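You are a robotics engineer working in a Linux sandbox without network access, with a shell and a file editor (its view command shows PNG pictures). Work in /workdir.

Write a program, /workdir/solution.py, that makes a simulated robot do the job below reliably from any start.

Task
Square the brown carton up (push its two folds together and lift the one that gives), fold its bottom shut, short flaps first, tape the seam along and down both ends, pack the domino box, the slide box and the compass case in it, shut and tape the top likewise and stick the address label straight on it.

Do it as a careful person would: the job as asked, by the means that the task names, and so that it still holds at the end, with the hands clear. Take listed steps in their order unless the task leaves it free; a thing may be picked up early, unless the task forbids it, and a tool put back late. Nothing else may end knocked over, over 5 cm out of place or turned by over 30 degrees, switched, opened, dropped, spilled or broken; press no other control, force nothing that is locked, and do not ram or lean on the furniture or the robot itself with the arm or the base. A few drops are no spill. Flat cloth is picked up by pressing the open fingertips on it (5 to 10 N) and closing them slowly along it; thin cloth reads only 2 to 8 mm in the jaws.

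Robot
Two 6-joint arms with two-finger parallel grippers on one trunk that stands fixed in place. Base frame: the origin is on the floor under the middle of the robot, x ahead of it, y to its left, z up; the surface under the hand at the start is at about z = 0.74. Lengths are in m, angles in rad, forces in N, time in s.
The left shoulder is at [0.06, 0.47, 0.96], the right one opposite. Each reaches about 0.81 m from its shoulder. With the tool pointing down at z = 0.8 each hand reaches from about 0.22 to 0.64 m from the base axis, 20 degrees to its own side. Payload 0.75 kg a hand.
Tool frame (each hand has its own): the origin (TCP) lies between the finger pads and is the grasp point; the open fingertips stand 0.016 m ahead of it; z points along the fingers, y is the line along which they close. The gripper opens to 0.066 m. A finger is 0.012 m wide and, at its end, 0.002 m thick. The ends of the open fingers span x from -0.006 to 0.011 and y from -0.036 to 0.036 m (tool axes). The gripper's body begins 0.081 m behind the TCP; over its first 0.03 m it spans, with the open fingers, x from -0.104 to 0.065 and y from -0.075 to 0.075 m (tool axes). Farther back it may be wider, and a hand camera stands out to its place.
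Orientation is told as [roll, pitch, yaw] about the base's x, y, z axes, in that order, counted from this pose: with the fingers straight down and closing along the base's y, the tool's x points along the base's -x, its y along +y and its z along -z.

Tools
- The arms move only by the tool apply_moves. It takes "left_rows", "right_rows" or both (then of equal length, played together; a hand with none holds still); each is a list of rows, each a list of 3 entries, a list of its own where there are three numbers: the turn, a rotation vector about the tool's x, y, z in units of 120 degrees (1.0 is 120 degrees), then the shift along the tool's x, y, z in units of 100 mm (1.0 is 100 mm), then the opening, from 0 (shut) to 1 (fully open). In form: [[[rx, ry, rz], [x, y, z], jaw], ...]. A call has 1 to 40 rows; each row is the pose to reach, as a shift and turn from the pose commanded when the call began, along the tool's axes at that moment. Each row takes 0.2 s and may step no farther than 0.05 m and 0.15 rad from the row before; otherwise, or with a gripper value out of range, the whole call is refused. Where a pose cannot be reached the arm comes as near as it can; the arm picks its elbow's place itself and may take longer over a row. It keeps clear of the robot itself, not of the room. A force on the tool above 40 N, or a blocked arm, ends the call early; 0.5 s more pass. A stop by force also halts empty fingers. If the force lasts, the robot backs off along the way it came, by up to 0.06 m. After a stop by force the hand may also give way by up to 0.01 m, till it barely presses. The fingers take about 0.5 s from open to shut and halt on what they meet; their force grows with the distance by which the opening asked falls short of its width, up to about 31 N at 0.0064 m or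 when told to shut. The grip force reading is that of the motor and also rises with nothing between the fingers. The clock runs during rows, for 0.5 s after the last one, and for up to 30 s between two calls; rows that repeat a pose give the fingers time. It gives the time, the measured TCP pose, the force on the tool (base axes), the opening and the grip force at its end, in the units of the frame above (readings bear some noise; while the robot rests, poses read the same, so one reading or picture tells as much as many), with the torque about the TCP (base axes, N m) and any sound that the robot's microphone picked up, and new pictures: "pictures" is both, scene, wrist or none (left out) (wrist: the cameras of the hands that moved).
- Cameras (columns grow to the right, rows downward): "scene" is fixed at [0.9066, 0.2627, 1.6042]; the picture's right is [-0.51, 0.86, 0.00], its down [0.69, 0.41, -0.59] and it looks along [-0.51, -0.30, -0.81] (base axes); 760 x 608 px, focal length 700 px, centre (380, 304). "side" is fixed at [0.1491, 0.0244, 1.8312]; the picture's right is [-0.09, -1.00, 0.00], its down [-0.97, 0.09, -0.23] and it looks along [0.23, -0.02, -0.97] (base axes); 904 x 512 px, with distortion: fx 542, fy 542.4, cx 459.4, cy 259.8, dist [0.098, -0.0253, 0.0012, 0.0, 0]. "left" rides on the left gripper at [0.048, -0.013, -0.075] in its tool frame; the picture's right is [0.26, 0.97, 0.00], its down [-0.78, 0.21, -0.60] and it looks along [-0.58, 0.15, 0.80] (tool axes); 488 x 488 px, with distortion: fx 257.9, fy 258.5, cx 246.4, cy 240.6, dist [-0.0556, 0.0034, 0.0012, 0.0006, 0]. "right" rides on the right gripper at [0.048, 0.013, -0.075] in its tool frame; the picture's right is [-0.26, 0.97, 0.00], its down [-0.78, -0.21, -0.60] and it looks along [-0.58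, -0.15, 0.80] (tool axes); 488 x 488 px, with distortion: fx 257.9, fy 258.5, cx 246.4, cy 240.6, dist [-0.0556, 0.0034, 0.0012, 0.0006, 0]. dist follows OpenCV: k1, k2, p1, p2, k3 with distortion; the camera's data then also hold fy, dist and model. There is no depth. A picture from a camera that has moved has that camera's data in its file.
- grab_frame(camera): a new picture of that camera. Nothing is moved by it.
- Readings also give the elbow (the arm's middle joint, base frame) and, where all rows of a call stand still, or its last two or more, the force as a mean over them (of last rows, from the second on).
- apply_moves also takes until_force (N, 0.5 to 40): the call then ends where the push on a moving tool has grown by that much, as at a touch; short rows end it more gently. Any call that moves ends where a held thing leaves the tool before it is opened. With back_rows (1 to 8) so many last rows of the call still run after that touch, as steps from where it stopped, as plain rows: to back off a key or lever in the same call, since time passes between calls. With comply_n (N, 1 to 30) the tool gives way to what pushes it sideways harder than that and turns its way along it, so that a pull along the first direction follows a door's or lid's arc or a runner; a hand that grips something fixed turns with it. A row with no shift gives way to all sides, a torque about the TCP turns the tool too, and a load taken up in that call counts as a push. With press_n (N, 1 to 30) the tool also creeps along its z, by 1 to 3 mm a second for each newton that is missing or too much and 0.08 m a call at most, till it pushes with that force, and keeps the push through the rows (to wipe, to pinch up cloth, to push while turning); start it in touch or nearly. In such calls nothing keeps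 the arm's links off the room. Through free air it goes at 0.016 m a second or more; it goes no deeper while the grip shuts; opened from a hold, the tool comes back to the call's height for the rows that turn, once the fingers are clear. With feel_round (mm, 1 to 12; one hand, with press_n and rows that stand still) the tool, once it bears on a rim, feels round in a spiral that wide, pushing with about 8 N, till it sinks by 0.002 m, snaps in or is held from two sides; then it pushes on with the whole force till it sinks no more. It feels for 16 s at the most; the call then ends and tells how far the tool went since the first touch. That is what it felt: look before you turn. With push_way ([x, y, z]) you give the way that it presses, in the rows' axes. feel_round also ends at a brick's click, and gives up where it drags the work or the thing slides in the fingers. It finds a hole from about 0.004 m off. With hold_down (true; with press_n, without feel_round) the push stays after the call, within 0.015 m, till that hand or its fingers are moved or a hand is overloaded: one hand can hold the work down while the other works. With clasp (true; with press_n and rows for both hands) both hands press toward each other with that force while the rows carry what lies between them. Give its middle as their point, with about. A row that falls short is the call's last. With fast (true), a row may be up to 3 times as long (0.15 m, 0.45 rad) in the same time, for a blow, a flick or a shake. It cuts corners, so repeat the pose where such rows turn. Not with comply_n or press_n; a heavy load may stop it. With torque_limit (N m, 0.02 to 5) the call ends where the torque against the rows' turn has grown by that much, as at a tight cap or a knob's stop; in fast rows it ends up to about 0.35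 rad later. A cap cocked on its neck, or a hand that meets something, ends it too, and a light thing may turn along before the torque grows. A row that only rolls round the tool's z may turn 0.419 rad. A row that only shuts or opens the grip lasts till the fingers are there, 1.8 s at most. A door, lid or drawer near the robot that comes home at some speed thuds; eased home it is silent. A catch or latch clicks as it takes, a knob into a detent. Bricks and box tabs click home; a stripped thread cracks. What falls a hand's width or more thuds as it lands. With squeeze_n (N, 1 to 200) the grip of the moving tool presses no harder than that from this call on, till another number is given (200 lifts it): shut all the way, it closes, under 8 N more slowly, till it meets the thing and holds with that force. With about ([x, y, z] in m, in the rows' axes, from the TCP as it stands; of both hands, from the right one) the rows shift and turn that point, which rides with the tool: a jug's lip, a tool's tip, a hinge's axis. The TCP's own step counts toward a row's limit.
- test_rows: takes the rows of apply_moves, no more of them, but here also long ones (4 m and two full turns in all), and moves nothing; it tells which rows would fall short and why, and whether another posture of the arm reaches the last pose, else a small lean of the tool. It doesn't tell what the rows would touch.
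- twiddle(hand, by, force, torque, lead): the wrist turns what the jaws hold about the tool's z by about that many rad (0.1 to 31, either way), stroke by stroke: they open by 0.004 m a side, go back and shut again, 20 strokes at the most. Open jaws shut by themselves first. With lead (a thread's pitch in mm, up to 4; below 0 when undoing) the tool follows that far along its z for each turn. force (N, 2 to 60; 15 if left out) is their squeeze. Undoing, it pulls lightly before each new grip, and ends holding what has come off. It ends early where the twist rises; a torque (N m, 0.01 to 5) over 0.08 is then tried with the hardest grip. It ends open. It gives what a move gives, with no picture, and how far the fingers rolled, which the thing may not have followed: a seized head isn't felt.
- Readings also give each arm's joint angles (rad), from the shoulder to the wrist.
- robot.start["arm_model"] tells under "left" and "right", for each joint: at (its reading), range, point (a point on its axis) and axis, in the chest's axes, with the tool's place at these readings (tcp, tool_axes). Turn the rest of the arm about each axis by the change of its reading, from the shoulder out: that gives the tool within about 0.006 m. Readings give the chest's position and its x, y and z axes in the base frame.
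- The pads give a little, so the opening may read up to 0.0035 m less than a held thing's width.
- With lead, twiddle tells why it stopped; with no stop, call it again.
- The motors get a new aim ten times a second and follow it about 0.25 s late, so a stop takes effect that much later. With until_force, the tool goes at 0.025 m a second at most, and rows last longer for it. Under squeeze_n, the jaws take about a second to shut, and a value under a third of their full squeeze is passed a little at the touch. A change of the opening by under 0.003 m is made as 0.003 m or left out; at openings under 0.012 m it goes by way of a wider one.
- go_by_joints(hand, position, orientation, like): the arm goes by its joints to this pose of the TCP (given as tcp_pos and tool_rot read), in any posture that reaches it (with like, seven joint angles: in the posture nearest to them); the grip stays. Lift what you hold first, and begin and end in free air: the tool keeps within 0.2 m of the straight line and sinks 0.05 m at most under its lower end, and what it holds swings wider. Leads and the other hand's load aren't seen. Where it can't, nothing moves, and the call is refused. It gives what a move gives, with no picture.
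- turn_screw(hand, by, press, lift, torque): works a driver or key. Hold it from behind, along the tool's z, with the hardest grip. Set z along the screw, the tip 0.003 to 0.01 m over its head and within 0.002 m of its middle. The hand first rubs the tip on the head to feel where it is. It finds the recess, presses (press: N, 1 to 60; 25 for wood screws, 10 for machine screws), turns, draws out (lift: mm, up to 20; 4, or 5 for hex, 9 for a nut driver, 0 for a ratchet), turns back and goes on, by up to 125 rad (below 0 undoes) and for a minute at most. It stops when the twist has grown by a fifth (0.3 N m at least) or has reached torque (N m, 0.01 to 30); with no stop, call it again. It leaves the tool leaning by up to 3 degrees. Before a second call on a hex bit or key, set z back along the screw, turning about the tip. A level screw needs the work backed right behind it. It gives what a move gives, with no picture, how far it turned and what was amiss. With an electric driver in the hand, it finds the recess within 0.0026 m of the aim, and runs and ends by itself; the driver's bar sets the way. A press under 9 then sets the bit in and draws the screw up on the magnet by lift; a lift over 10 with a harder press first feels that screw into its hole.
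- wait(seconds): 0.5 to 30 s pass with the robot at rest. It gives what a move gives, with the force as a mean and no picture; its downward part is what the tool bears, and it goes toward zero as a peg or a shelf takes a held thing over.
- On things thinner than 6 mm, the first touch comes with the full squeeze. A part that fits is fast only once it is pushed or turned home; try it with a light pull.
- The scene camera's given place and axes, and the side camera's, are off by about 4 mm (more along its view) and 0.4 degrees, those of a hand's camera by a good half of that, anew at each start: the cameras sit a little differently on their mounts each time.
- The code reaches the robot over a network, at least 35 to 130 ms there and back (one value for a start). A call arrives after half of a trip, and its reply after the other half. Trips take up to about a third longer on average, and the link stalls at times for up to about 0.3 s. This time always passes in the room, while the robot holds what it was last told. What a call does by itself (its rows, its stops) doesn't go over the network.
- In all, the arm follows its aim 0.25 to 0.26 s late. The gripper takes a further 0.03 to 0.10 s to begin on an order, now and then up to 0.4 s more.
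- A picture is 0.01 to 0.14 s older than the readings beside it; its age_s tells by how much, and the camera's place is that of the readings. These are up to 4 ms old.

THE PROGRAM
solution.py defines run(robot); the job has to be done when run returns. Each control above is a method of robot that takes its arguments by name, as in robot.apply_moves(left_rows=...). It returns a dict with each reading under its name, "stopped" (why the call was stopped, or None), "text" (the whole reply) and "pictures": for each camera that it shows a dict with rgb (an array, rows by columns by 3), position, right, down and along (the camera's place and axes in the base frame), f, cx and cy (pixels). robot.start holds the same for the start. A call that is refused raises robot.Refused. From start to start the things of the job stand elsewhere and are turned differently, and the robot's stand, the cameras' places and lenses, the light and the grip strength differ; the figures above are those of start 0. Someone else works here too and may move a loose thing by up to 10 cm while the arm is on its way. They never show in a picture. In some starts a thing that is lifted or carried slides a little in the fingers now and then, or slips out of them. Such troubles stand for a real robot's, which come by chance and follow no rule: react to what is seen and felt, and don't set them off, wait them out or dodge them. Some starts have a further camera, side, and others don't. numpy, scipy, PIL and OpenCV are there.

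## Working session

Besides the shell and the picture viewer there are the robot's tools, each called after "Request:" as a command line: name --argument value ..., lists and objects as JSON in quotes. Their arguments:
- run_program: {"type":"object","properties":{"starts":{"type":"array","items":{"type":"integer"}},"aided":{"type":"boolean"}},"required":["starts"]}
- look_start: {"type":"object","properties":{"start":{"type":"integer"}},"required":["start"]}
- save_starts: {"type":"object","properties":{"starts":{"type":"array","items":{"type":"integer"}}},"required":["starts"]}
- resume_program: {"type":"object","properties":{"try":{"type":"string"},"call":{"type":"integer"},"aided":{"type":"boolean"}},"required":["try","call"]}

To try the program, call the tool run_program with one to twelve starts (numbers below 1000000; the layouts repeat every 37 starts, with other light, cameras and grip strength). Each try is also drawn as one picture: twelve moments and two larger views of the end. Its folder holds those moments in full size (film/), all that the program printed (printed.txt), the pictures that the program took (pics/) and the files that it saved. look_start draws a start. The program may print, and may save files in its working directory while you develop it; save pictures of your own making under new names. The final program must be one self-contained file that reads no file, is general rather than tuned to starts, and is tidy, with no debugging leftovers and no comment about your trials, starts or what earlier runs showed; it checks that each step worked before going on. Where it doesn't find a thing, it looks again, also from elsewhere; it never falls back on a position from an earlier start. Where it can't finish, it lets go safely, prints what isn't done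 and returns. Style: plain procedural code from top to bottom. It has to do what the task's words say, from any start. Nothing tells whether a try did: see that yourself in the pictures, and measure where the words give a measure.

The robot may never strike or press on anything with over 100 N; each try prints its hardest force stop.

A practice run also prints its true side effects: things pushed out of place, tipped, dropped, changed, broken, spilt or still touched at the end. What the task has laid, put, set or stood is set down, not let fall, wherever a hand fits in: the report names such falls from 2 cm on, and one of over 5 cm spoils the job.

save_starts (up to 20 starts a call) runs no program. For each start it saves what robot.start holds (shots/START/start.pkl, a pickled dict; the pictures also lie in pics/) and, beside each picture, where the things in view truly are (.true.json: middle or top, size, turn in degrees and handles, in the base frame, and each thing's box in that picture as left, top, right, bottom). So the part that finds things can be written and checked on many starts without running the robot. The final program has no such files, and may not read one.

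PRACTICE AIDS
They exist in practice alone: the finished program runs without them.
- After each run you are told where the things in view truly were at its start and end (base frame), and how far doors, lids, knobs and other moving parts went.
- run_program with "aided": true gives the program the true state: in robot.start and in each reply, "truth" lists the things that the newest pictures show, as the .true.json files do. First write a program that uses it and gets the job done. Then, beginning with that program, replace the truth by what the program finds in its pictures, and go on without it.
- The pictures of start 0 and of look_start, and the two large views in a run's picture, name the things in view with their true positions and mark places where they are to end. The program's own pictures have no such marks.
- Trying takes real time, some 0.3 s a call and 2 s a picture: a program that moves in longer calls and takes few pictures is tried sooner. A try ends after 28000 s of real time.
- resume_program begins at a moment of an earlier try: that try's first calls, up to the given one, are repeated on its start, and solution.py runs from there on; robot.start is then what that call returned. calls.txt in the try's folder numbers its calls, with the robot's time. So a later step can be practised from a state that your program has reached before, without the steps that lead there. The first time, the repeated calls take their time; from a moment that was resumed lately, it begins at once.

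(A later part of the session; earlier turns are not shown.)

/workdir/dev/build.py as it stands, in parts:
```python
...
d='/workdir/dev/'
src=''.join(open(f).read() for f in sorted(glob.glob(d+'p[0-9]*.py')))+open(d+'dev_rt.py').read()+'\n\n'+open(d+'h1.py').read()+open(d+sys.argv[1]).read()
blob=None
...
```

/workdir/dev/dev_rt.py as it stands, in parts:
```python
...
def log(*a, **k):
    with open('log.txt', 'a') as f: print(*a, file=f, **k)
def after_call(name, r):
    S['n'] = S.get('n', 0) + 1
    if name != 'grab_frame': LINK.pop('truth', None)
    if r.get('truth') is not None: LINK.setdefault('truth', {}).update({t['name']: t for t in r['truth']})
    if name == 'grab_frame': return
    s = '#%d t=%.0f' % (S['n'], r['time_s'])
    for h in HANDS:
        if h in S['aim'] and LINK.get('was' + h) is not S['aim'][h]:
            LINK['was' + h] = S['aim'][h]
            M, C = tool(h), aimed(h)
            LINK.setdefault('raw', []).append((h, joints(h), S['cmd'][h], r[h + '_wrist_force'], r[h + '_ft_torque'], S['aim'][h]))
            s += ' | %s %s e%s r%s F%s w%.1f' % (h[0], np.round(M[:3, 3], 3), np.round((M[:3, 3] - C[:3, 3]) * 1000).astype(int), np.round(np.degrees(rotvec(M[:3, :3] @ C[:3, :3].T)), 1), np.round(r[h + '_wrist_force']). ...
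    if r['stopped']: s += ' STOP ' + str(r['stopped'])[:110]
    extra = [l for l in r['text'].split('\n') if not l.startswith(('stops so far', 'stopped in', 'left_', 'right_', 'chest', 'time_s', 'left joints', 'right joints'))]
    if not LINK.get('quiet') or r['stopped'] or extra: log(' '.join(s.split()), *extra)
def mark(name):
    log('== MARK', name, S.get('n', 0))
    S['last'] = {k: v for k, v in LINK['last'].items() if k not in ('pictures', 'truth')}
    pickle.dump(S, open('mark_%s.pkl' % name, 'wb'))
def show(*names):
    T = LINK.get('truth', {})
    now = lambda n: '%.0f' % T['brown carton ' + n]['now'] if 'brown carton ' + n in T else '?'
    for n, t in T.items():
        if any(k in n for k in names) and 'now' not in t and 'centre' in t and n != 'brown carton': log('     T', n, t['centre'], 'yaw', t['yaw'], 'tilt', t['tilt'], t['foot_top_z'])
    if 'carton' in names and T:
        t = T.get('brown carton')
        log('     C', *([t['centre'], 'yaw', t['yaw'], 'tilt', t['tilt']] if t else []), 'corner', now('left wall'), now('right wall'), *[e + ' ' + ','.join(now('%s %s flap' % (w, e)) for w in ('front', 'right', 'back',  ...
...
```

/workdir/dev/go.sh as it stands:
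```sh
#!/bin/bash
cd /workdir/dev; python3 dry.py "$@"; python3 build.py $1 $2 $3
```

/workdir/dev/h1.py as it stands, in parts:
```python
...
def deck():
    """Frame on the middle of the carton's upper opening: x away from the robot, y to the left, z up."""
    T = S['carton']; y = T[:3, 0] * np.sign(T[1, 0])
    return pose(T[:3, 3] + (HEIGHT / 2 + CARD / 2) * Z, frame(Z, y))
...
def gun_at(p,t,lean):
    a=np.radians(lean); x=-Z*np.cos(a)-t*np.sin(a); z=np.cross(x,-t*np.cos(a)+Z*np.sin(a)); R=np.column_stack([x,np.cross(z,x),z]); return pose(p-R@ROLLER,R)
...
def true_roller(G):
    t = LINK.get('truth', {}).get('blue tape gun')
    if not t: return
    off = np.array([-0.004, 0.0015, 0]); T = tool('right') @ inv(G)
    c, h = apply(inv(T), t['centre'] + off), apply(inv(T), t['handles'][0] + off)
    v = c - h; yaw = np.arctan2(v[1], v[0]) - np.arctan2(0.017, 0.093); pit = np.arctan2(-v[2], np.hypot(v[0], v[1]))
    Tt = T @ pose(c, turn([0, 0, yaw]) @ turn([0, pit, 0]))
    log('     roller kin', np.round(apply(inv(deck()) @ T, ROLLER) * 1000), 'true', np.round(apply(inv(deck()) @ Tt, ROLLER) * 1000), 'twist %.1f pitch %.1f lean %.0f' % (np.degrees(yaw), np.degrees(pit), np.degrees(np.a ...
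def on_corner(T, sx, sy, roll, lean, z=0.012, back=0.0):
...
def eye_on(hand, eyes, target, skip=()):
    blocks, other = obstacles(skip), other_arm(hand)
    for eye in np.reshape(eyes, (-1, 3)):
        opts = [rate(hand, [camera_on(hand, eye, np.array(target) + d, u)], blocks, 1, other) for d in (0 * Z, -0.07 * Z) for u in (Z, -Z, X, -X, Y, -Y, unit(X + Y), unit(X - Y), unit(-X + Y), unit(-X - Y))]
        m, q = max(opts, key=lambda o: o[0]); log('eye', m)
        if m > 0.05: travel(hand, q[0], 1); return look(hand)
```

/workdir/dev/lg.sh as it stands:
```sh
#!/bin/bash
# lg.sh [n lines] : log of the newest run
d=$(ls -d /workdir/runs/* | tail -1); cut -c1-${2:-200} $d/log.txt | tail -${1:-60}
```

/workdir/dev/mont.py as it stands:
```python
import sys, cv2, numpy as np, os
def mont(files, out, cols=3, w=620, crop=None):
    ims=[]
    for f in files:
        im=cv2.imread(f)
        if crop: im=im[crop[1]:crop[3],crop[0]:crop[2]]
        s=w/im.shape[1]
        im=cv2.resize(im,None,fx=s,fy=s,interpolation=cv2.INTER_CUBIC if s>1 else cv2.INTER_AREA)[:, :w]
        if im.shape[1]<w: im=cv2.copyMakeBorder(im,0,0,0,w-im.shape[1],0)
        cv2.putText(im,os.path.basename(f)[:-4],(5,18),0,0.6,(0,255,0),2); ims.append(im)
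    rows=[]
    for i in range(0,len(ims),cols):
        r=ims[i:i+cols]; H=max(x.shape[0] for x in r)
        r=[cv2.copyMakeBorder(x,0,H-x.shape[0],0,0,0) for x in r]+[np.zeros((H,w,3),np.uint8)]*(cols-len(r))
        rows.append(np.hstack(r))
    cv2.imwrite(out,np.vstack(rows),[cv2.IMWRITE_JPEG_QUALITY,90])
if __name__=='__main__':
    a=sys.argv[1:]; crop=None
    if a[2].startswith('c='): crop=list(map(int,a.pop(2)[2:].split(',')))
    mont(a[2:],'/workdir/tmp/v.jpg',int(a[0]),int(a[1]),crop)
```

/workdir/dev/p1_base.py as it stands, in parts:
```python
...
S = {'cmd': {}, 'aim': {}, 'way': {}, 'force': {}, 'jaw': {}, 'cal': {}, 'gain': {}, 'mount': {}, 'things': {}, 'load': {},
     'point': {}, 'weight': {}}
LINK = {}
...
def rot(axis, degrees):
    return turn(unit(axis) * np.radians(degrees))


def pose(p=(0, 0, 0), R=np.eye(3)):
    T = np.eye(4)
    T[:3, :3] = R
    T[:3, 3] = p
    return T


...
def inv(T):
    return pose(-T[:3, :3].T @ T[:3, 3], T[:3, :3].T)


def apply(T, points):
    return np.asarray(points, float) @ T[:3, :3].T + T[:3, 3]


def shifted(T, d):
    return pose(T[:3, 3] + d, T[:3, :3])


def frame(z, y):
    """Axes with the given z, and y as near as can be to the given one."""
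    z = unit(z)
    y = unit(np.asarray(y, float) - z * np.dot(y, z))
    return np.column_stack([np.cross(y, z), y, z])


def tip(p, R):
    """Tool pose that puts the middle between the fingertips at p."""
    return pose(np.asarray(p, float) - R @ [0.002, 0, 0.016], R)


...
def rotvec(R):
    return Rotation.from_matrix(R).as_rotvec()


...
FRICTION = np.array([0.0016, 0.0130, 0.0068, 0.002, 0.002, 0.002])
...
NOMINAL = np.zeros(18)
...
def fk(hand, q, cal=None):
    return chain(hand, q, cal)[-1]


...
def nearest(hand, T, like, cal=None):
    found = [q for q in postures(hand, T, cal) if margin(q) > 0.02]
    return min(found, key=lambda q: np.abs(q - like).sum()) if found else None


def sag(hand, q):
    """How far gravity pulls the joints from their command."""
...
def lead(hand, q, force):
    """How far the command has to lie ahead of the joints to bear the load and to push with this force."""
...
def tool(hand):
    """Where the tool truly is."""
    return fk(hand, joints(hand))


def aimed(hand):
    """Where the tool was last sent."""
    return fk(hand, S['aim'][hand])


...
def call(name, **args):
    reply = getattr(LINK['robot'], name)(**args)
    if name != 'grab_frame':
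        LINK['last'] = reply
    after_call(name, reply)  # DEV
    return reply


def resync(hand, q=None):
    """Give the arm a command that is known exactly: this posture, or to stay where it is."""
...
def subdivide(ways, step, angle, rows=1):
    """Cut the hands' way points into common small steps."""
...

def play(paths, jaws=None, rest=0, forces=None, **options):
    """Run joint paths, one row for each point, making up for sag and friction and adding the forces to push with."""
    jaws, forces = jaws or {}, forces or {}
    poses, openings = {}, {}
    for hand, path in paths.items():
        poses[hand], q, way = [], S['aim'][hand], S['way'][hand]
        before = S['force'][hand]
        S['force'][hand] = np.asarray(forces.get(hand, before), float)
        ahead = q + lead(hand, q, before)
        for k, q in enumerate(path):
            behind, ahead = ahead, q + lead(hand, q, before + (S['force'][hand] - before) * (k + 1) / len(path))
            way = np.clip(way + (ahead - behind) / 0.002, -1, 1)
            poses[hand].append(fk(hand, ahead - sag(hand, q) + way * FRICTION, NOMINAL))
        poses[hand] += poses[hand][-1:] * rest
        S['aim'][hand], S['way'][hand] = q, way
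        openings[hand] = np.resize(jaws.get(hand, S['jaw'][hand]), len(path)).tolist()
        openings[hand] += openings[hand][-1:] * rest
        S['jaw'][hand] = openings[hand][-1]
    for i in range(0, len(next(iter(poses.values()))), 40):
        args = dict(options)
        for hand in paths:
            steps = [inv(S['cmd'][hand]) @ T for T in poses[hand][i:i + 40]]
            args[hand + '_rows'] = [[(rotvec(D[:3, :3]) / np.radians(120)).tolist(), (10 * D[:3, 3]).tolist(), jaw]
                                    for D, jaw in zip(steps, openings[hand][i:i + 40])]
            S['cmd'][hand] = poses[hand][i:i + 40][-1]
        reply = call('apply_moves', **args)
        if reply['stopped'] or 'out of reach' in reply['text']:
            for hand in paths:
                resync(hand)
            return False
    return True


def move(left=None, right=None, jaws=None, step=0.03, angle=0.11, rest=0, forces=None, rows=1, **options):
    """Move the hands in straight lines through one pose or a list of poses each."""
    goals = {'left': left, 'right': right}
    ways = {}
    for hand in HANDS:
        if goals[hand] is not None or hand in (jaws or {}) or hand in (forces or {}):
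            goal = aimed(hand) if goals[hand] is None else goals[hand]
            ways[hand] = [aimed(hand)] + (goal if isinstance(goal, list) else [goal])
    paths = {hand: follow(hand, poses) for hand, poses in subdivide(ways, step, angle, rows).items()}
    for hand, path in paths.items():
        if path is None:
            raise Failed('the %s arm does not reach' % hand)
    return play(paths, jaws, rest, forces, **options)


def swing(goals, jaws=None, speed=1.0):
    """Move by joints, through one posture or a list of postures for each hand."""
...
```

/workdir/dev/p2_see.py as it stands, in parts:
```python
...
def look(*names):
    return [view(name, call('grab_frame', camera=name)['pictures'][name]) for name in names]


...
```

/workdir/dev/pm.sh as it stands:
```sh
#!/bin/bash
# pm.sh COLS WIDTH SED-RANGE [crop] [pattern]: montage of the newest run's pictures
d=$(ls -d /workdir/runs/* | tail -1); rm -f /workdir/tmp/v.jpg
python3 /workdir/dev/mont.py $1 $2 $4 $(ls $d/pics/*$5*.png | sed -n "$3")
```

Request:
resume_program --try "048_start9" --call 346

```text
start 9: the program ran to its end; ended at 774 s after 12 calls; force stops 0; side effects: lot gun is still touched; picture: runs/049_start9/film.png
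truly, at the start (base frame, m): brown carton middle [0.45, 0.067, 0.742], turned -90.0 degrees; domino box middle [0.402, 0.382, 0.758], turned 126.0 degrees; brown carton inside top [0.408, 0.067, 0.818], turned -90.0 degrees; slide box middle [0.284, 0.271, 0.758], turned -89.0 degrees; compass case middle [0.492, -0.448, 0.755], turned -164.0 degrees; address label middle [0.526, 0.308, 0.815], turned -90.0 degrees; brown carton back bottom flap middle [0.364, -0.082, 0.751], turned to 0.0 degrees (shut 90.0, open 0.0); label feeder middle [0.561, 0.307, 0.777], turned -90.0 degrees; brown carton back wall middle [0.45, -0.082, 0.751], turned to 178.0 degrees (shut 90.0, open 0.0); brown carton front bottom flap middle [0.364, 0.067, 0.742], turned to 0.0 degrees (shut 90.0, open 0.0); brown carton back top flap middle [0.536, -0.082, 0.751], turned to 0.0 degrees (shut 90.0, open 0.0); brown carton left bottom flap middle [0.368, 0.103, 0.748], turned to 0.0 degrees (shut 90.0, open 0.0); blue tape gun middle [0.454, -0.304, 0.769], turned 10.0 degrees; brown carton left wall middle [0.45, 0.103, 0.748], turned to 2.0 degrees (shut 90.0, open 0.0); brown carton front top flap middle [0.536, 0.067, 0.742], turned to 0.0 degrees (shut 90.0, open 0.0); brown carton left top flap middle [0.532, 0.103, 0.748], turned to 0.0 degrees (shut 90.0, open 0.0)
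truly, at the end (base frame, m): brown carton middle [0.343, -0.103, 0.864], turned -22.0 degrees; domino box middle [0.402, 0.382, 0.758], turned 126.0 degrees; brown carton inside top [0.372, -0.032, 0.906], turned -22.0 degrees; slide box middle [0.284, 0.271, 0.758], turned -89.0 degrees; compass case middle [0.492, -0.448, 0.755], turned -164.0 degrees; address label middle [0.526, 0.308, 0.815], turned -90.0 degrees; blue tape gun middle [0.269, 0.006, 1.099], turned -24.0 degrees; brown carton back bottom flap middle [0.392, 0.001, 0.912], turned to 90.3 degrees (shut 90.0, open 0.0); brown carton right bottom flap middle [0.443, -0.059, 0.908], turned to 90.0 degrees (shut 90.0, open 0.0); brown carton back wall middle [0.407, 0.037, 0.864], turned to 92.6 degrees (shut 90.0, open 0.0); brown carton front bottom flap middle [0.357, -0.068, 0.912], turned to 90.2 degrees (shut 90.0, open 0.0); brown carton right wall middle [0.478, -0.075, 0.864], turned to 87.4 degrees (shut 90.0, open 0.0); brown carton left bottom flap middle [0.306, -0.007, 0.908], turned to 90.0 degrees (shut 90.0, open 0.0); brown carton left wall middle [0.271, 0.009, 0.864], turned to 87.4 degrees (shut 90.0, open 0.0); brown carton back top flap middle [0.406, 0.036, 0.778], turned to 0.6 degrees (shut 90.0, open 0.0); brown carton left top flap middle [0.271, 0.009, 0.782], turned to -0.0 degrees (shut 90.0, open 0.0)
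truly, parts that move: brown carton back bottom flap turns from 90 (shut) to 0 (open) degrees: 0 at the start, 0 to 90.3 on the way, 90.3 at the end; brown carton back wall turns from 90 (shut) to 0 (open) degrees: 178 at the start, 92.6 to 178 on the way, 92.6 at the end; brown carton front bottom flap turns from 90 (shut) to 0 (open) degrees: 0 at the start, 0 to 90.3 on the way, 90.2 at the end; brown carton back top flap turns from 90 (shut) to 0 (open) degrees: 0 at the start, 0 to 0.7 on the way, 0.6 at the end; brown carton left bottom flap turns from 90 (shut) to 0 (open) degrees: 0 at the start, 0 to 90 on the way, 90 at the end; brown carton left wall turns from 90 (shut) to 0 (open) degrees: 2 at the start, 2 to 87.4 on the way, 87.4 at the end; brown carton front top flap turns from 90 (shut) to 0 (open) degrees: 0 at the start, 0 to 0 on the way, 0 at the end; brown carton left top flap turns from 90 (shut) to 0 (open) degrees: 0 at the start, 0 to 0 on the way, -0 at the end
```

```bash
cd /workdir/dev; ./pm.sh 2 640 '1,4p' '' left
```

```text
(no output)
```

View /workdir/tmp/v.jpg

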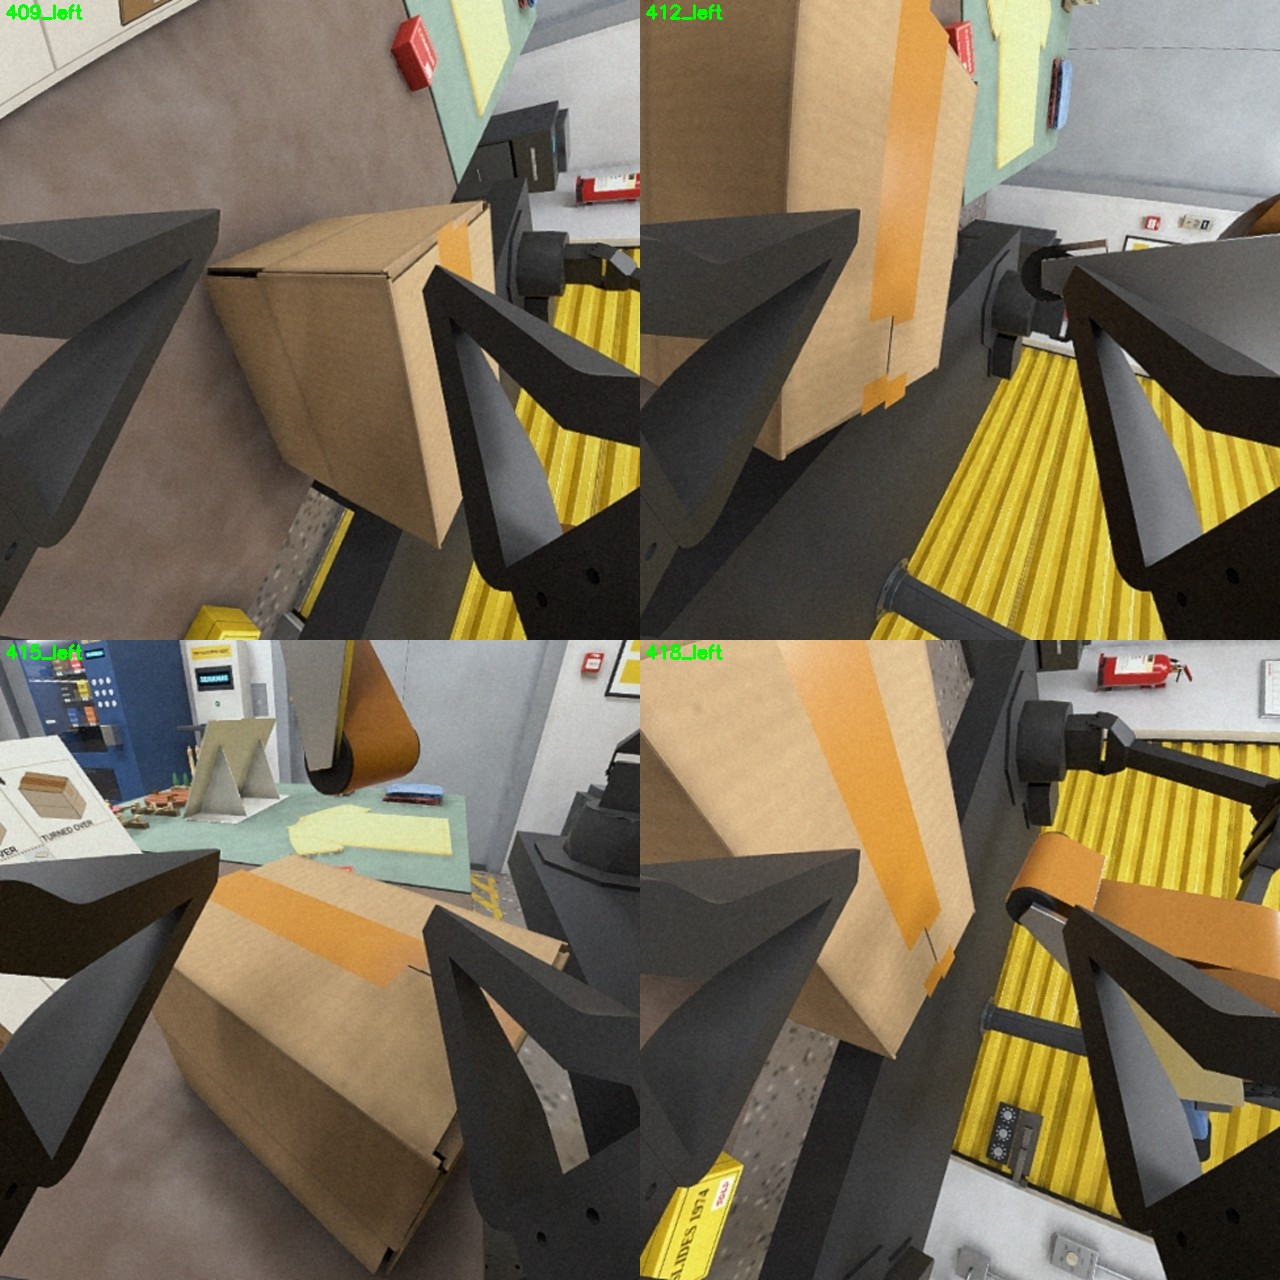

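```bash
cd /workdir/dev; cat >> dev_rt.py <<'E'
def heard():
    h = LINK.pop('heard', []); return ','.join(h)
E
python3 - <<'E'
s=open('dev_rt.py').read()
s=s.replace("    if not LINK.get('quiet') or","    for l in extra:\n        if l.startswith('heard'): LINK.setdefault('heard', []).append(l[7:])\n    if LINK.get('quiet') == 2: extra = [l for l in extra if not l.startswith('heard')]\n    if not LINK.get('quiet') or")
open('dev_rt.py','w').write(s)
E
cat > x27.py <<'E'
def experiment(robot):
    LINK['quiet'] = 2
    G = S['G']; D = deck(); t = D[:3, 1]
    def at(s, z, L, yaw=0): return gun_at(apply(D, [0, s, z]), rot(Z, yaw) @ t, L) @ G
    def state():
        look('scene'); T = inv(D) @ tool('right') @ inv(G); true_roller(G)
        log('       axis yaw %.1f roll %.1f' % (np.degrees(np.arctan2(-T[1, 2], -T[0, 2])), np.degrees(np.arcsin(T[2, 2]))), LINK.get('truth', {}).get('blue tape gun', {}).get('yaw'), 'HEARD', heard())
    for yaw, L, F in [(y, -8, 4) for y in (-8, -4, 0, 4, 8)] + [(y, -1, 4) for y in (-4, 0, 4)] + [(0, -8, 6.5), (0, -8, 2.5)]:
        log(yaw, L, F)
        move(right=at(-0.14, -0.07, L, yaw), forces={'right': 0 * t}, step=0.015); heard()
        move(right=at(-0.105, -0.07, L, yaw), forces={'right': F * t}, step=0.008)
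        move(right=at(-0.105, -0.015, L, yaw), step=0.005); state()
        move(right=at(-0.14, -0.015, L, yaw), forces={'right': 0 * t}, step=0.015)
    show('carton'); log(LINK.get('truth', {}).get('brown carton right wall'))
E
./go.sh x27.py 047 ready
```

```text
Traceback (most recent call last):
  File "/workdir/dev/dry.py", line 9, in <module>
    try: experiment(r); print('dry ok, t=%.0f'%r.t)
         ~~~~~~~~~~^^^
  File "x27.py", line 13, in experiment
    move(right=at(-0.14, -0.015, L, yaw), forces={'right': 0 * t}, step=0.015)
    ~~~~^^^^^^^^^^^^^^^^^^^^^^^^^^^^^^^^^^^^^^^^^^^^^^^^^^^^^^^^^^^^^^^^^^^^^^
  File "/workdir/dev/p1_base.py", line 296, in move
    raise Failed('the %s arm does not reach' % hand)
Failed: the right arm does not reach

resume 047_start9 call 301
```

```bash
cd /workdir/dev; python3 - <<'E'
s=open('x27.py').read()
s=s.replace("[(y, -8, 4) for y in (-8, -4, 0, 4, 8)] + [(y, -1, 4) for y in (-4, 0, 4)] + [(0, -8, 6.5), (0, -8, 2.5)]","[(y, -5, 4) for y in (-8, -4, 0, 4, 8)] + [(y, 2, 4) for y in (-4, 0, 4)] + [(0, -5, 6.5), (0, -5, 2.5)]")
s=s.replace("move(right=at(-0.14, -0.015, L, yaw)","move(right=at(-0.135, -0.02, 3, yaw)").replace("at(-0.14, -0.07, L, yaw)","at(-0.135, -0.07, 0, yaw)").replace("-0.105, -0.015","-0.105, -0.02")
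open('x27.py','w').write(s)
E
./go.sh x27.py 047 ready
```

```text
~~~^^^^^^^^^^^^^^^^^^^^^^^^^^^^^^^^^^^^^^^^^^^^^^^^^^^^^^^^^^^^^^^^^^^^^^
  File "/workdir/dev/p1_base.py", line 297, in move
    return play(paths, jaws, rest, forces, **options)
  File "/workdir/dev/p1_base.py", line 277, in play
    reply = call('apply_moves', **args)
  File "/workdir/dev/p1_base.py", line 212, in call
    reply = getattr(LINK['robot'], name)(**args)
  File "<string>", line 20, in apply_moves
AssertionError: (np.float64(0.023501519400365423), np.float64(0.15573527139690047))

resume 047_start9 call 301
```

```bash
cd /workdir/dev; python3 - <<'E'
s=open('p1_base.py').read()
a=s.index("def play("); b=s.index("def move(")
s=s[:a]+'''def play(paths, jaws=None, rest=0, forces=None, **options):
    """Run joint paths, one row for each point, making up for sag and friction and adding the forces to push with."""
    S['jaw'].update(jaws or {})
    poses = {}
    for hand, path in paths.items():
        poses[hand], q, way = [S['cmd'][hand]], S['aim'][hand], S['way'][hand]
        before = S['force'][hand]
        S['force'][hand] = np.asarray((forces or {}).get(hand, before), float)
        ahead = q + lead(hand, q, before)
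        for k, q in enumerate(path):
            behind, ahead = ahead, q + lead(hand, q, before + (S['force'][hand] - before) * (k + 1) / len(path))
            way = np.clip(way + (ahead - behind) / 0.002, -1, 1)
            poses[hand].append(fk(hand, ahead - sag(hand, q) + way * FRICTION, NOMINAL))
        poses[hand] += poses[hand][-1:] * rest
        S['aim'][hand], S['way'][hand] = q, way
    poses = subdivide(poses, 0.048, 0.145)
    for i in range(0, len(next(iter(poses.values()))), 40):
        args = dict(options)
        for hand in paths:
            steps = [inv(S['cmd'][hand]) @ T for T in poses[hand][i:i + 40]]
            args[hand + '_rows'] = [[(rotvec(D[:3, :3]) / np.radians(120)).tolist(), (10 * D[:3, 3]).tolist(), S['jaw'][hand]]
                                    for D in steps]
            S['cmd'][hand] = poses[hand][i:i + 40][-1]
        reply = call('apply_moves', **args)
        if reply['stopped'] or 'out of reach' in reply['text']:
            for hand in paths:
                resync(hand)
            return False
    return True


'''+s[b:]
open('p1_base.py','w').write(s)
E
./go.sh x27.py 047 ready
```

```text
dry ok, t=58
resume 047_start9 call 301
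```

Request:
resume_program --try "047_start9" --call 301 --aided true

```text
start 9: the program ran to its end; ended at 747 s after 50 calls; force stops 0; side effects: lot carton back bottom is still touched; lot carton front bottom is still touched; lot gun is still touched; picture: runs/050_start9/film.png
truly, at the start (base frame, m): brown carton middle [0.45, 0.067, 0.742], turned -90.0 degrees; domino box middle [0.402, 0.382, 0.758], turned 126.0 degrees; brown carton inside top [0.408, 0.067, 0.818], turned -90.0 degrees; slide box middle [0.284, 0.271, 0.758], turned -89.0 degrees; compass case middle [0.492, -0.448, 0.755], turned -164.0 degrees; address label middle [0.526, 0.308, 0.815], turned -90.0 degrees; brown carton back bottom flap middle [0.364, -0.082, 0.751], turned to 0.0 degrees (shut 90.0, open 0.0); label feeder middle [0.561, 0.307, 0.777], turned -90.0 degrees; brown carton back wall middle [0.45, -0.082, 0.751], turned to 178.0 degrees (shut 90.0, open 0.0); brown carton front bottom flap middle [0.364, 0.067, 0.742], turned to 0.0 degrees (shut 90.0, open 0.0); brown carton back top flap middle [0.536, -0.082, 0.751], turned to 0.0 degrees (shut 90.0, open 0.0); brown carton left bottom flap middle [0.368, 0.103, 0.748], turned to 0.0 degrees (shut 90.0, open 0.0); blue tape gun middle [0.454, -0.304, 0.769], turned 10.0 degrees; brown carton left wall middle [0.45, 0.103, 0.748], turned to 2.0 degrees (shut 90.0, open 0.0); brown carton front top flap middle [0.536, 0.067, 0.742], turned to 0.0 degrees (shut 90.0, open 0.0); brown carton left top flap middle [0.532, 0.103, 0.748], turned to 0.0 degrees (shut 90.0, open 0.0)
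truly, at the end (base frame, m): brown carton middle [0.337, -0.099, 0.864], turned -21.0 degrees; domino box middle [0.402, 0.382, 0.758], turned 126.0 degrees; brown carton inside top [0.365, -0.028, 0.906], turned -21.0 degrees; slide box middle [0.284, 0.271, 0.758], turned -89.0 degrees; compass case middle [0.492, -0.448, 0.755], turned -164.0 degrees; address label middle [0.526, 0.308, 0.815], turned -90.0 degrees; brown carton left bottom flap middle [0.299, -0.004, 0.908], turned to 90.0 degrees (shut 90.0, open 0.0); brown carton left wall middle [0.264, 0.012, 0.864], turned to 87.4 degrees (shut 90.0, open 0.0); brown carton front bottom flap middle [0.351, -0.064, 0.912], turned to 90.3 degrees (shut 90.0, open 0.0); blue tape gun middle [0.546, -0.103, 1.029], turned -23.0 degrees; brown carton back bottom flap middle [0.385, 0.006, 0.912], turned to 90.3 degrees (shut 90.0, open 0.0); brown carton back wall middle [0.399, 0.042, 0.864], turned to 92.6 degrees (shut 90.0, open 0.0); brown carton left top flap middle [0.264, 0.012, 0.782], turned to 0.0 degrees (shut 90.0, open 0.0); brown carton right bottom flap middle [0.437, -0.054, 0.908], turned to 90.0 degrees (shut 90.0, open 0.0); brown carton back top flap middle [0.399, 0.041, 0.778], turned to 0.6 degrees (shut 90.0, open 0.0); brown carton right wall middle [0.472, -0.069, 0.864], turned to 87.4 degrees (shut 90.0, open 0.0)
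truly, parts that move: brown carton back bottom flap turns from 90 (shut) to 0 (open) degrees: 0 at the start, 0 to 90.3 on the way, 90.3 at the end; brown carton back wall turns from 90 (shut) to 0 (open) degrees: 178 at the start, 92.6 to 178 on the way, 92.6 at the end; brown carton front bottom flap turns from 90 (shut) to 0 (open) degrees: 0 at the start, 0 to 90.3 on the way, 90.3 at the end; brown carton back top flap turns from 90 (shut) to 0 (open) degrees: 0 at the start, 0 to 0.7 on the way, 0.6 at the end; brown carton left bottom flap turns from 90 (shut) to 0 (open) degrees: 0 at the start, 0 to 90 on the way, 90 at the end; brown carton left wall turns from 90 (shut) to 0 (open) degrees: 2 at the start, 2 to 87.4 on the way, 87.4 at the end; brown carton front top flap turns from 90 (shut) to 0 (open) degrees: 0 at the start, 0 to 0 on the way, 0 at the end; brown carton left top flap turns from 90 (shut) to 0 (open) degrees: 0 at the start, 0 to 0 on the way, 0 at the end
```

```bash
cd /workdir/dev; ./lg.sh 60 170 | sed -e 's/roller kin//' -e 's/  */ /g' | paste - - - 
```

```text
-8 -5 4	 [ -0. -103. -23.] true [ -1. -122. -30.] twist 6.1 pitch 0.7 lean 0 push [ 1.3 3.4 -1.6]	 axis yaw -9.1 roll 0.6 -103.0 HEARD rip
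-4 -5 4	 [ -0. -101. -21.] true [ -2. -121. -27.] twist 6.2 pitch 0.2 lean -0 push [ 0.5 3.8 -2.9]	 axis yaw -5.5 roll 0.4 -145.0 HEARD rip
0 -5 4	 [ -1. -100. -21.] true [ -1. -119. -28.] twist 5.7 pitch 0.2 lean -0 push [ 1.9 3.1 -1.5]	 axis yaw -1.1 roll 0.5 -126.0 HEARD rip
4 -5 4	 [ -1. -100. -20.] true [ 1. -119. -28.] twist 5.8 pitch 0.2 lean -1 push [ 2. 3. -2.]	 axis yaw 2.1 roll 0.5 -138.0 HEARD 
8 -5 4	 [ -1. -100. -20.] true [ 0. -119. -28.] twist 6.1 pitch -0.4 lean 0 push [ 2.3 2.9 -0.8]	 axis yaw 6.8 roll 0.5 -119.0 HEARD rip
-4 2 4	 [ 1. -99. -22.] true [ -2. -117. -28.] twist 5.7 pitch -0.0 lean 6 push [ 1.5 3. -3.4]	 axis yaw -5.3 roll 0.3 -34.0 HEARD rip
0 2 4	 [ -1. -99. -26.] true [ -1. -117. -32.] twist 5.4 pitch 0.2 lean 6 push [ 0.6 3.4 -2.5]	 axis yaw -1.3 roll 0.6 -31.0 HEARD rip
4 2 4	 [ -0. -100. -23.] true [ 1. -118. -30.] twist 5.6 pitch 0.3 lean 6 push [ 1.6 3.2 -3.5]	 axis yaw 2.4 roll 0.3 -25.0 HEARD 
0 -5 6.5	 [ 2. -93. -19.] true [ 3. -114. -29.] twist 6.6 pitch 0.8 lean -1 push [ 2.8 4.9 -4.6]	 axis yaw -2.5 roll 0.6 -176.0 HEARD rip
0 -5 2.5	 [ 1. -98. -19.] true [ 4. -116. -29.] twist 5.5 pitch 1.2 lean -1 push [ 2.4 1.1 -1.8]	 axis yaw -1.1 roll 0.4 153.0 HEARD 
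 C [0.337, -0.099, 0.864] yaw -21.0 tilt 90 corner 87 87 bottom 90,90,90,90 top ?,?,1,0	{'name': 'brown carton right wall', 'centre': [0.472, -0.069, 0.864], 'moves': 'turns', 'axis': [0.0, 0.0, 1.0], 'pivot': [0.44, -0.137, 0.864], 'now': 87.4, 'shut_open':	
```

```bash
cd /workdir/dev; cat > x28.py <<'E'
def experiment(robot):
    LINK['quiet'] = 2
    G = S['G']; D = deck(); t = D[:3, 1]
    def at(s, z, L, x=0): return gun_at(apply(D, [x, s, z]), t, L) @ G
    def state():
        look('scene'); T = inv(D) @ tool('right') @ inv(G); true_roller(G); q = S['aim']['right']
        c = [apply(fk('right', q + lead('right', q, f)), S['point']['right']) for f in (0 * t, t)]
        log('       axis yaw %.1f roll %.1f' % (np.degrees(np.arctan2(-T[1, 2], -T[0, 2])), np.degrees(np.arcsin(T[2, 2]))), 'c', np.round((c[1] - c[0]) @ D[:3, :3] * 1000, 1), 'HEARD', heard())
    move(forces={'left': -20 * Z}, rows=3)
    for x, z, L, F in [(-0.05, 0.0, 72, 6), (0, 0.0, 62, 6), (0.05, 0.0, 72, 3.5)]:
        log(x, L, F)
        move(right=at(0.16, z - 0.005, L, x), forces={'right': 0 * t}, step=0.015); heard()
        move(right=at(0.118, z - 0.005, L, x), forces={'right': -F * t}, step=0.008)
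        move(right=at(0.118, z - 0.05, L, x), step=0.005); state()
        move(right=at(0.16, z - 0.05, L, x), forces={'right': 0 * t}, step=0.01)
        move(right=at(0.2, 0.06, 50, x), step=0.02); look('scene'); log(heard())
E
./go.sh x28.py 048 cut
```

```text
Traceback (most recent call last):
  File "/workdir/dev/dry.py", line 9, in <module>
    try: experiment(r); print('dry ok, t=%.0f'%r.t)
         ~~~~~~~~~~^^^
  File "x28.py", line 16, in experiment
    move(right=at(0.2, 0.06, 50, x), step=0.02); look('scene'); log(heard())
    ~~~~^^^^^^^^^^^^^^^^^^^^^^^^^^^^^^^^^^^^^^^
  File "/workdir/dev/p1_base.py", line 294, in move
    raise Failed('the %s arm does not reach' % hand)
Failed: the right arm does not reach

resume 048_start9 call 346
```

```bash
cd /workdir/dev; sed -i 's/at(0.2, 0.06, 50, x)/at(0.155, 0.06, 60, x)/; s/at(0.16, z/at(0.15, z/g' x28.py; ./go.sh x28.py 048 cut
```

```text
dry ok, t=28
resume 048_start9 call 346
```

Request:
resume_program --try "048_start9" --call 346 --aided true

```text
start 9: the program ran to its end; ended at 770 s after 23 calls; force stops 0; side effects: lot carton back bottom is still touched; lot gun is still touched; picture: runs/051_start9/film.png
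truly, at the start (base frame, m): brown carton middle [0.45, 0.067, 0.742], turned -90.0 degrees; domino box middle [0.402, 0.382, 0.758], turned 126.0 degrees; brown carton inside top [0.408, 0.067, 0.818], turned -90.0 degrees; slide box middle [0.284, 0.271, 0.758], turned -89.0 degrees; compass case middle [0.492, -0.448, 0.755], turned -164.0 degrees; address label middle [0.526, 0.308, 0.815], turned -90.0 degrees; brown carton back bottom flap middle [0.364, -0.082, 0.751], turned to 0.0 degrees (shut 90.0, open 0.0); label feeder middle [0.561, 0.307, 0.777], turned -90.0 degrees; brown carton back wall middle [0.45, -0.082, 0.751], turned to 178.0 degrees (shut 90.0, open 0.0); brown carton front bottom flap middle [0.364, 0.067, 0.742], turned to 0.0 degrees (shut 90.0, open 0.0); brown carton back top flap middle [0.536, -0.082, 0.751], turned to 0.0 degrees (shut 90.0, open 0.0); brown carton left bottom flap middle [0.368, 0.103, 0.748], turned to 0.0 degrees (shut 90.0, open 0.0); blue tape gun middle [0.454, -0.304, 0.769], turned 10.0 degrees; brown carton left wall middle [0.45, 0.103, 0.748], turned to 2.0 degrees (shut 90.0, open 0.0); brown carton front top flap middle [0.536, 0.067, 0.742], turned to 0.0 degrees (shut 90.0, open 0.0); brown carton left top flap middle [0.532, 0.103, 0.748], turned to 0.0 degrees (shut 90.0, open 0.0)
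truly, at the end (base frame, m): brown carton middle [0.346, -0.104, 0.864], turned -22.0 degrees; domino box middle [0.402, 0.382, 0.758], turned 126.0 degrees; brown carton inside top [0.374, -0.033, 0.906], turned -22.0 degrees; slide box middle [0.284, 0.271, 0.758], turned -89.0 degrees; compass case middle [0.492, -0.448, 0.755], turned -164.0 degrees; address label middle [0.526, 0.308, 0.815], turned -90.0 degrees; brown carton back bottom flap middle [0.394, 0.001, 0.912], turned to 90.3 degrees (shut 90.0, open 0.0); brown carton back wall middle [0.408, 0.036, 0.864], turned to 92.5 degrees (shut 90.0, open 0.0); brown carton left bottom flap middle [0.308, -0.008, 0.908], turned to 90.0 degrees (shut 90.0, open 0.0); blue tape gun middle [0.152, 0.104, 0.936], turned -29.0 degrees; brown carton front bottom flap middle [0.36, -0.069, 0.912], turned to 90.2 degrees (shut 90.0, open 0.0); brown carton left wall middle [0.273, 0.007, 0.864], turned to 87.5 degrees (shut 90.0, open 0.0); brown carton right bottom flap middle [0.446, -0.06, 0.908], turned to 90.0 degrees (shut 90.0, open 0.0); brown carton back top flap middle [0.408, 0.036, 0.778], turned to 0.6 degrees (shut 90.0, open 0.0); brown carton right wall middle [0.481, -0.075, 0.864], turned to 87.5 degrees (shut 90.0, open 0.0); brown carton left top flap middle [0.273, 0.007, 0.782], turned to -0.0 degrees (shut 90.0, open 0.0)
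truly, parts that move: brown carton back bottom flap turns from 90 (shut) to 0 (open) degrees: 0 at the start, 0 to 90.3 on the way, 90.3 at the end; brown carton back wall turns from 90 (shut) to 0 (open) degrees: 178 at the start, 92.5 to 178 on the way, 92.5 at the end; brown carton front bottom flap turns from 90 (shut) to 0 (open) degrees: 0 at the start, 0 to 90.2 on the way, 90.2 at the end; brown carton back top flap turns from 90 (shut) to 0 (open) degrees: 0 at the start, 0 to 0.6 on the way, 0.6 at the end; brown carton left bottom flap turns from 90 (shut) to 0 (open) degrees: 0 at the start, 0 to 90 on the way, 90 at the end; brown carton left wall turns from 90 (shut) to 0 (open) degrees: 2 at the start, 2 to 87.5 on the way, 87.5 at the end; brown carton front top flap turns from 90 (shut) to 0 (open) degrees: 0 at the start, 0 to 0 on the way, 0 at the end; brown carton left top flap turns from 90 (shut) to 0 (open) degrees: 0 at the start, 0 to 0 on the way, -0 at the end
```

```bash
cd /workdir/dev; ./lg.sh 60 170 | sed -e 's/roller kin//' -e 's/  */ /g'; ./pm.sh 3 450 '1,6p' c=390,260,550,420 scene
```

```text
-0.05 72 6
 [-50. 122. -47.] true [-61. 129. -64.] twist -5.4 pitch -2.8 lean 68 push [ 2.6 -7.9 -1.7]
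 axis yaw 1.1 roll 1.3 c [ 0.8 4.4 -1.7] HEARD 

0 62 6
 [ -2. 116. -46.] true [-15. 127. -63.] twist -5.4 pitch -3.3 lean 58 push [ 4.6 -6.4 -1.5]
 axis yaw 0.7 roll 1.9 c [ 0.8 5.8 -2.2] HEARD rip
snap
0.05 72 3.5
 [ 48. 117. -49.] true [ 36. 125. -68.] twist -5.6 pitch -3.1 lean 67 push [ 4.5 -3.6 -0.5]
 axis yaw 0.1 roll 1.5 c [ 0.7 5.8 -1.8] HEARD 
#367 t=769 | r [0.098 0.148 0.954] e[ -8 7 -149] r[-7.9 -5.4 -0.5] F[-1 3 -3] w22.4 STOP stopped in row 6 (right hand): the arm was blocked; the commanded pose is now the
```

View /workdir/tmp/v.jpg

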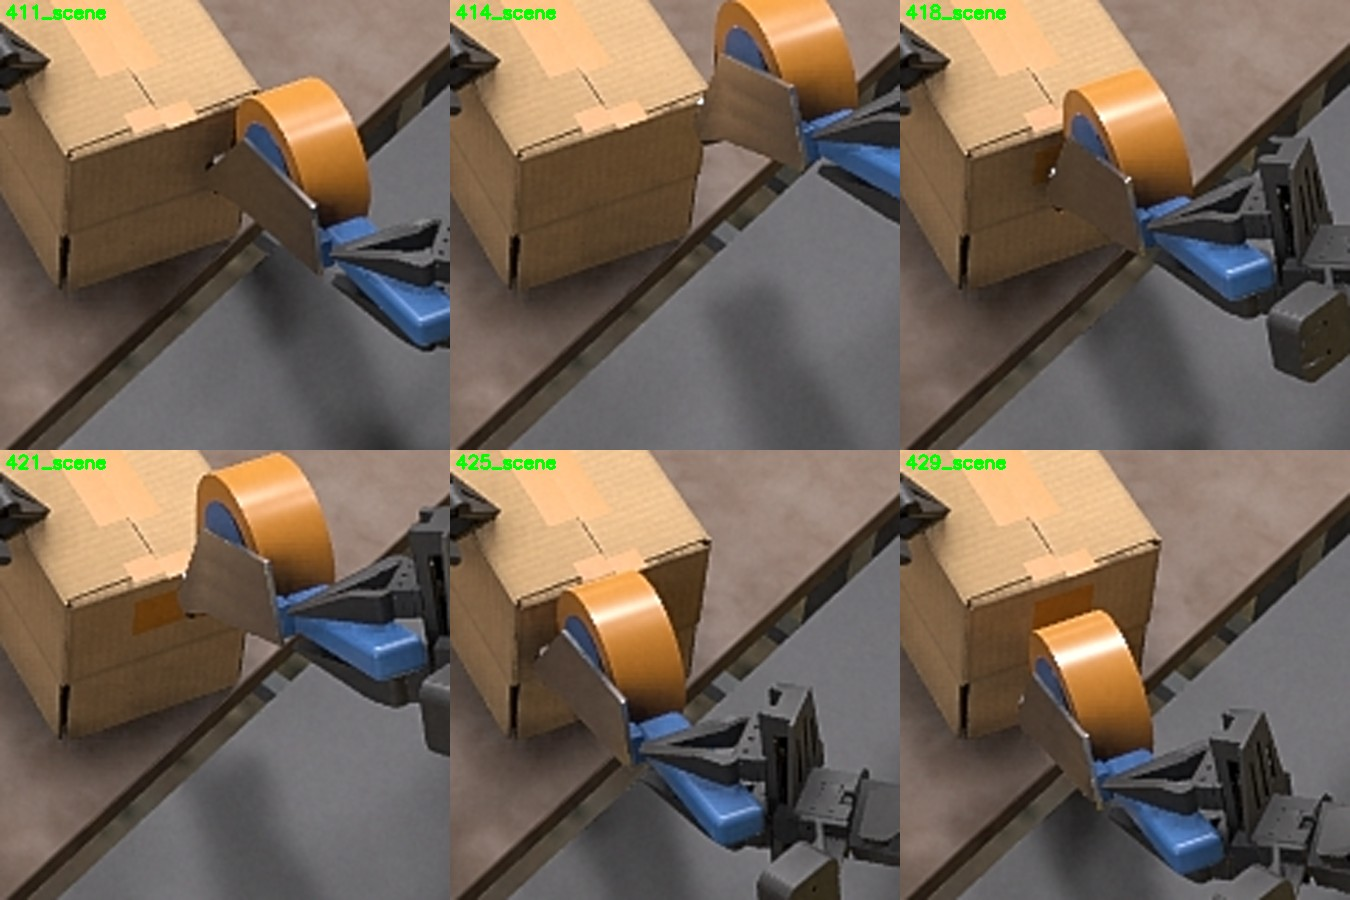

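```bash
cd /workdir/dev; grep -A3 "#367" ../runs/051_start9/log.txt | cut -c1-400; grep -n "blocked" -A2 ../runs/051_start9/calls.txt | cut -c1-400; cat > x29.py <<'E'
def experiment(robot):
    LINK['quiet'] = 2
    G = S['G']; D = deck(); t = D[:3, 1]
    def at(s, z, L, tw=6, x=0): return gun_at(apply(D, [x, s, z]), t, L) @ pose(G[:3, 3], rot(Z, -tw) @ G[:3, :3])
    def see(*c): look('scene', *c); true_roller(G); log('         ', heard())
    def side(x, s, az, z=0): return D @ tip([x, s, z + 0.003], rot(Z, az) @ frame(rot(Y, 52) @ -Z, Y))
    F = 7; e = 0.114; r = 0.0125 - 0.002
    move(forces={'left': -22 * Z}, rows=3)
    move(right=at(-e - r, -0.055, 2), step=0.006); move(forces={'right': F * t}, rows=5); see()
    move(right=at(-e - r, -0.002, 4), step=0.005); see()
    for th, L in ((20, 14), (45, 26), (70, 36), (90, 42)):
        n = -t * np.cos(np.radians(th)) + Z * np.sin(np.radians(th))
        move(right=at(-e + r * (n @ t), r * n[2], L), forces={'right': -F * n + 1.0 * np.cross(n, -D[:3, 0]) * -1}, step=0.004, angle=0.05); see()
    move(right=at(-0.03, r, 45), step=0.006); see('left')
    move(left=shifted(aimed('left'), 0.025 * Z), forces={'left': 0 * Z}, rows=4)
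    way = [S['aim']['left']]
    for T in (side(0.045, 0.09, 75, 0.025), side(0.058, 0.07, 30, 0.025), side(0.058, 0.03, 0, 0.025)): way.append(nearest('left', T, way[-1]))
    swing({'left': way[1:]}, {'left': 0}); move(left=side(0.058, 0.03, 0), step=0.008)
    move(forces={'left': -22 * Z}, rows=4); see('left')
    move(jaws={'right': 0}); mark('half')
    move(right=at(0.105, r, 50), step=0.006); see()
    move(right=at(0.120, r - 0.002, 50), forces={'right': -5 * Z}, step=0.003); see()
    move(right=at(0.135, 0.012, 55, 0), forces={'right': 0 * Z}, step=0.004, rows=4); see()
    move(right=at(0.137, -0.005, 60, -5.5, 0.006), step=0.005, angle=0.05); see()
    move(right=at(e + r, -0.005, 60, -5.5, 0.006), step=0.004); move(forces={'right': -F * t}, rows=5); see()
    move(right=at(e + r, -0.05, 60, -5.5, 0.006), step=0.005); see('left')
    move(jaws={'right': 0}); mark('down')
    for L in (50, 42, 34): move(right=at(e + r + (60 - L) * 0.0002, -0.05, L, -5.5, 0.006), forces={'right': -4 * t}, step=0.004, angle=0.04); see()
    move(right=at(0.15, -0.05, 36, -5.5), forces={'right': 0 * Z}, step=0.005); see()
    move(right=at(0.14, 0.05, 45, -5.5), step=0.008); move(right=at(0.05, 0.09, 45, -5.5)); see('side'); show('carton')
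    move(jaws={'right': 0}); mark('cut')
    move(left=shifted(aimed('left'), 0.04 * Z), forces={'left': 0 * Z}, rows=4)
    eye_on('left', apply(D, [0.2, -0.17, 0.08]), apply(D, [0, -0.114, -0.03]))
    eye_on('left', apply(D, [[0.12, 0.22, 0.1], [0.15, 0.2, 0.08]]), apply(D, [0, 0.114, -0.03]))
E
./go.sh x29.py 047 ready
```

```text
#367 t=769 | r [0.098 0.148 0.954] e[ -8 7 -149] r[-7.9 -5.4 -0.5] F[-1 3 -3] w22.4 STOP stopped in row 6 (right hand): the arm was blocked; the commanded pose is now the measured one

dry ok, t=80
resume 047_start9 call 301
```

Request:
resume_program --try "047_start9" --call 301 --aided true

```text
start 9: the program ran to its end; ended at 771 s after 59 calls; force stops 1, the hardest at 48 N; side effects: lot gun is still touched; picture: runs/052_start9/film.png
truly, at the start (base frame, m): brown carton middle [0.45, 0.067, 0.742], turned -90.0 degrees; domino box middle [0.402, 0.382, 0.758], turned 126.0 degrees; brown carton inside top [0.408, 0.067, 0.818], turned -90.0 degrees; slide box middle [0.284, 0.271, 0.758], turned -89.0 degrees; compass case middle [0.492, -0.448, 0.755], turned -164.0 degrees; address label middle [0.526, 0.308, 0.815], turned -90.0 degrees; brown carton back bottom flap middle [0.364, -0.082, 0.751], turned to 0.0 degrees (shut 90.0, open 0.0); label feeder middle [0.561, 0.307, 0.777], turned -90.0 degrees; brown carton back wall middle [0.45, -0.082, 0.751], turned to 178.0 degrees (shut 90.0, open 0.0); brown carton front bottom flap middle [0.364, 0.067, 0.742], turned to 0.0 degrees (shut 90.0, open 0.0); brown carton back top flap middle [0.536, -0.082, 0.751], turned to 0.0 degrees (shut 90.0, open 0.0); brown carton left bottom flap middle [0.368, 0.103, 0.748], turned to 0.0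 degrees (shut 90.0, open 0.0); blue tape gun middle [0.454, -0.304, 0.769], turned 10.0 degrees; brown carton left wall middle [0.45, 0.103, 0.748], turned to 2.0 degrees (shut 90.0, open 0.0); brown carton front top flap middle [0.536, 0.067, 0.742], turned to 0.0 degrees (shut 90.0, open 0.0); brown carton left top flap middle [0.532, 0.103, 0.748], turned to 0.0 degrees (shut 90.0, open 0.0)
truly, at the end (base frame, m): brown carton middle [0.385, 0.046, 0.864], turned -115.0 degrees; domino box middle [0.402, 0.382, 0.758], turned 126.0 degrees; brown carton inside top [0.455, 0.014, 0.906], turned -115.0 degrees; slide box middle [0.284, 0.271, 0.758], turned -89.0 degrees; compass case middle [0.492, -0.448, 0.755], turned -164.0 degrees; address label middle [0.526, 0.308, 0.815], turned -90.0 degrees; blue tape gun middle [0.282, -0.027, 1.143], turned -49.0 degrees; brown carton front bottom flap middle [0.408, 0.035, 0.94], turned to 42.5 degrees (shut 90.0, open 0.0); brown carton front top flap middle [0.386, 0.046, 0.778], turned to 1.2 degrees (shut 90.0, open 0.0); brown carton left bottom flap middle [0.485, 0.08, 0.91], turned to 86.7 degrees (shut 90.0, open 0.0); brown carton right bottom flap middle [0.424, -0.054, 0.91], turned to 87.3 degrees (shut 90.0, open 0.0); brown carton left wall middle [0.502, 0.115, 0.864], turned to 89.5 degrees (shut 90.0, open 0.0); brown carton right wall middle [0.407, -0.088, 0.864], turned to 89.5 degrees (shut 90.0, open 0.0); brown carton back bottom flap middle [0.497, -0.007, 0.936], turned to 50.8 degrees (shut 90.0, open 0.0); brown carton left top flap middle [0.502, 0.115, 0.782], turned to -0.0 degrees (shut 90.0, open 0.0); brown carton right top flap middle [0.407, -0.089, 0.782], turned to -0.8 degrees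 (shut 90.0, open 0.0)
truly, parts that move: brown carton back bottom flap turns from 90 (shut) to 0 (open) degrees: 0 at the start, 0 to 90.3 on the way, 50.8 at the end; brown carton back wall turns from 90 (shut) to 0 (open) degrees: 178 at the start, 87.6 to 178 on the way, 90.5 at the end; brown carton front bottom flap turns from 90 (shut) to 0 (open) degrees: 0 at the start, 0 to 90.3 on the way, 42.5 at the end; brown carton back top flap turns from 90 (shut) to 0 (open) degrees: 0 at the start, -3.8 to 1.5 on the way, 1.2 at the end; brown carton left bottom flap turns from 90 (shut) to 0 (open) degrees: 0 at the start, 0 to 90 on the way, 86.7 at the end; brown carton left wall turns from 90 (shut) to 0 (open) degrees: 2 at the start, 2 to 92.4 on the way, 89.5 at the end; brown carton front top flap turns from 90 (shut) to 0 (open) degrees: 0 at the start, 0 to 6.3 on the way, 1.2 at the end; brown carton left top flap turns from 90 (shut) to 0 (open) degrees: 0 at the start, -0.1 to 0 on the way, -0 at the end
```

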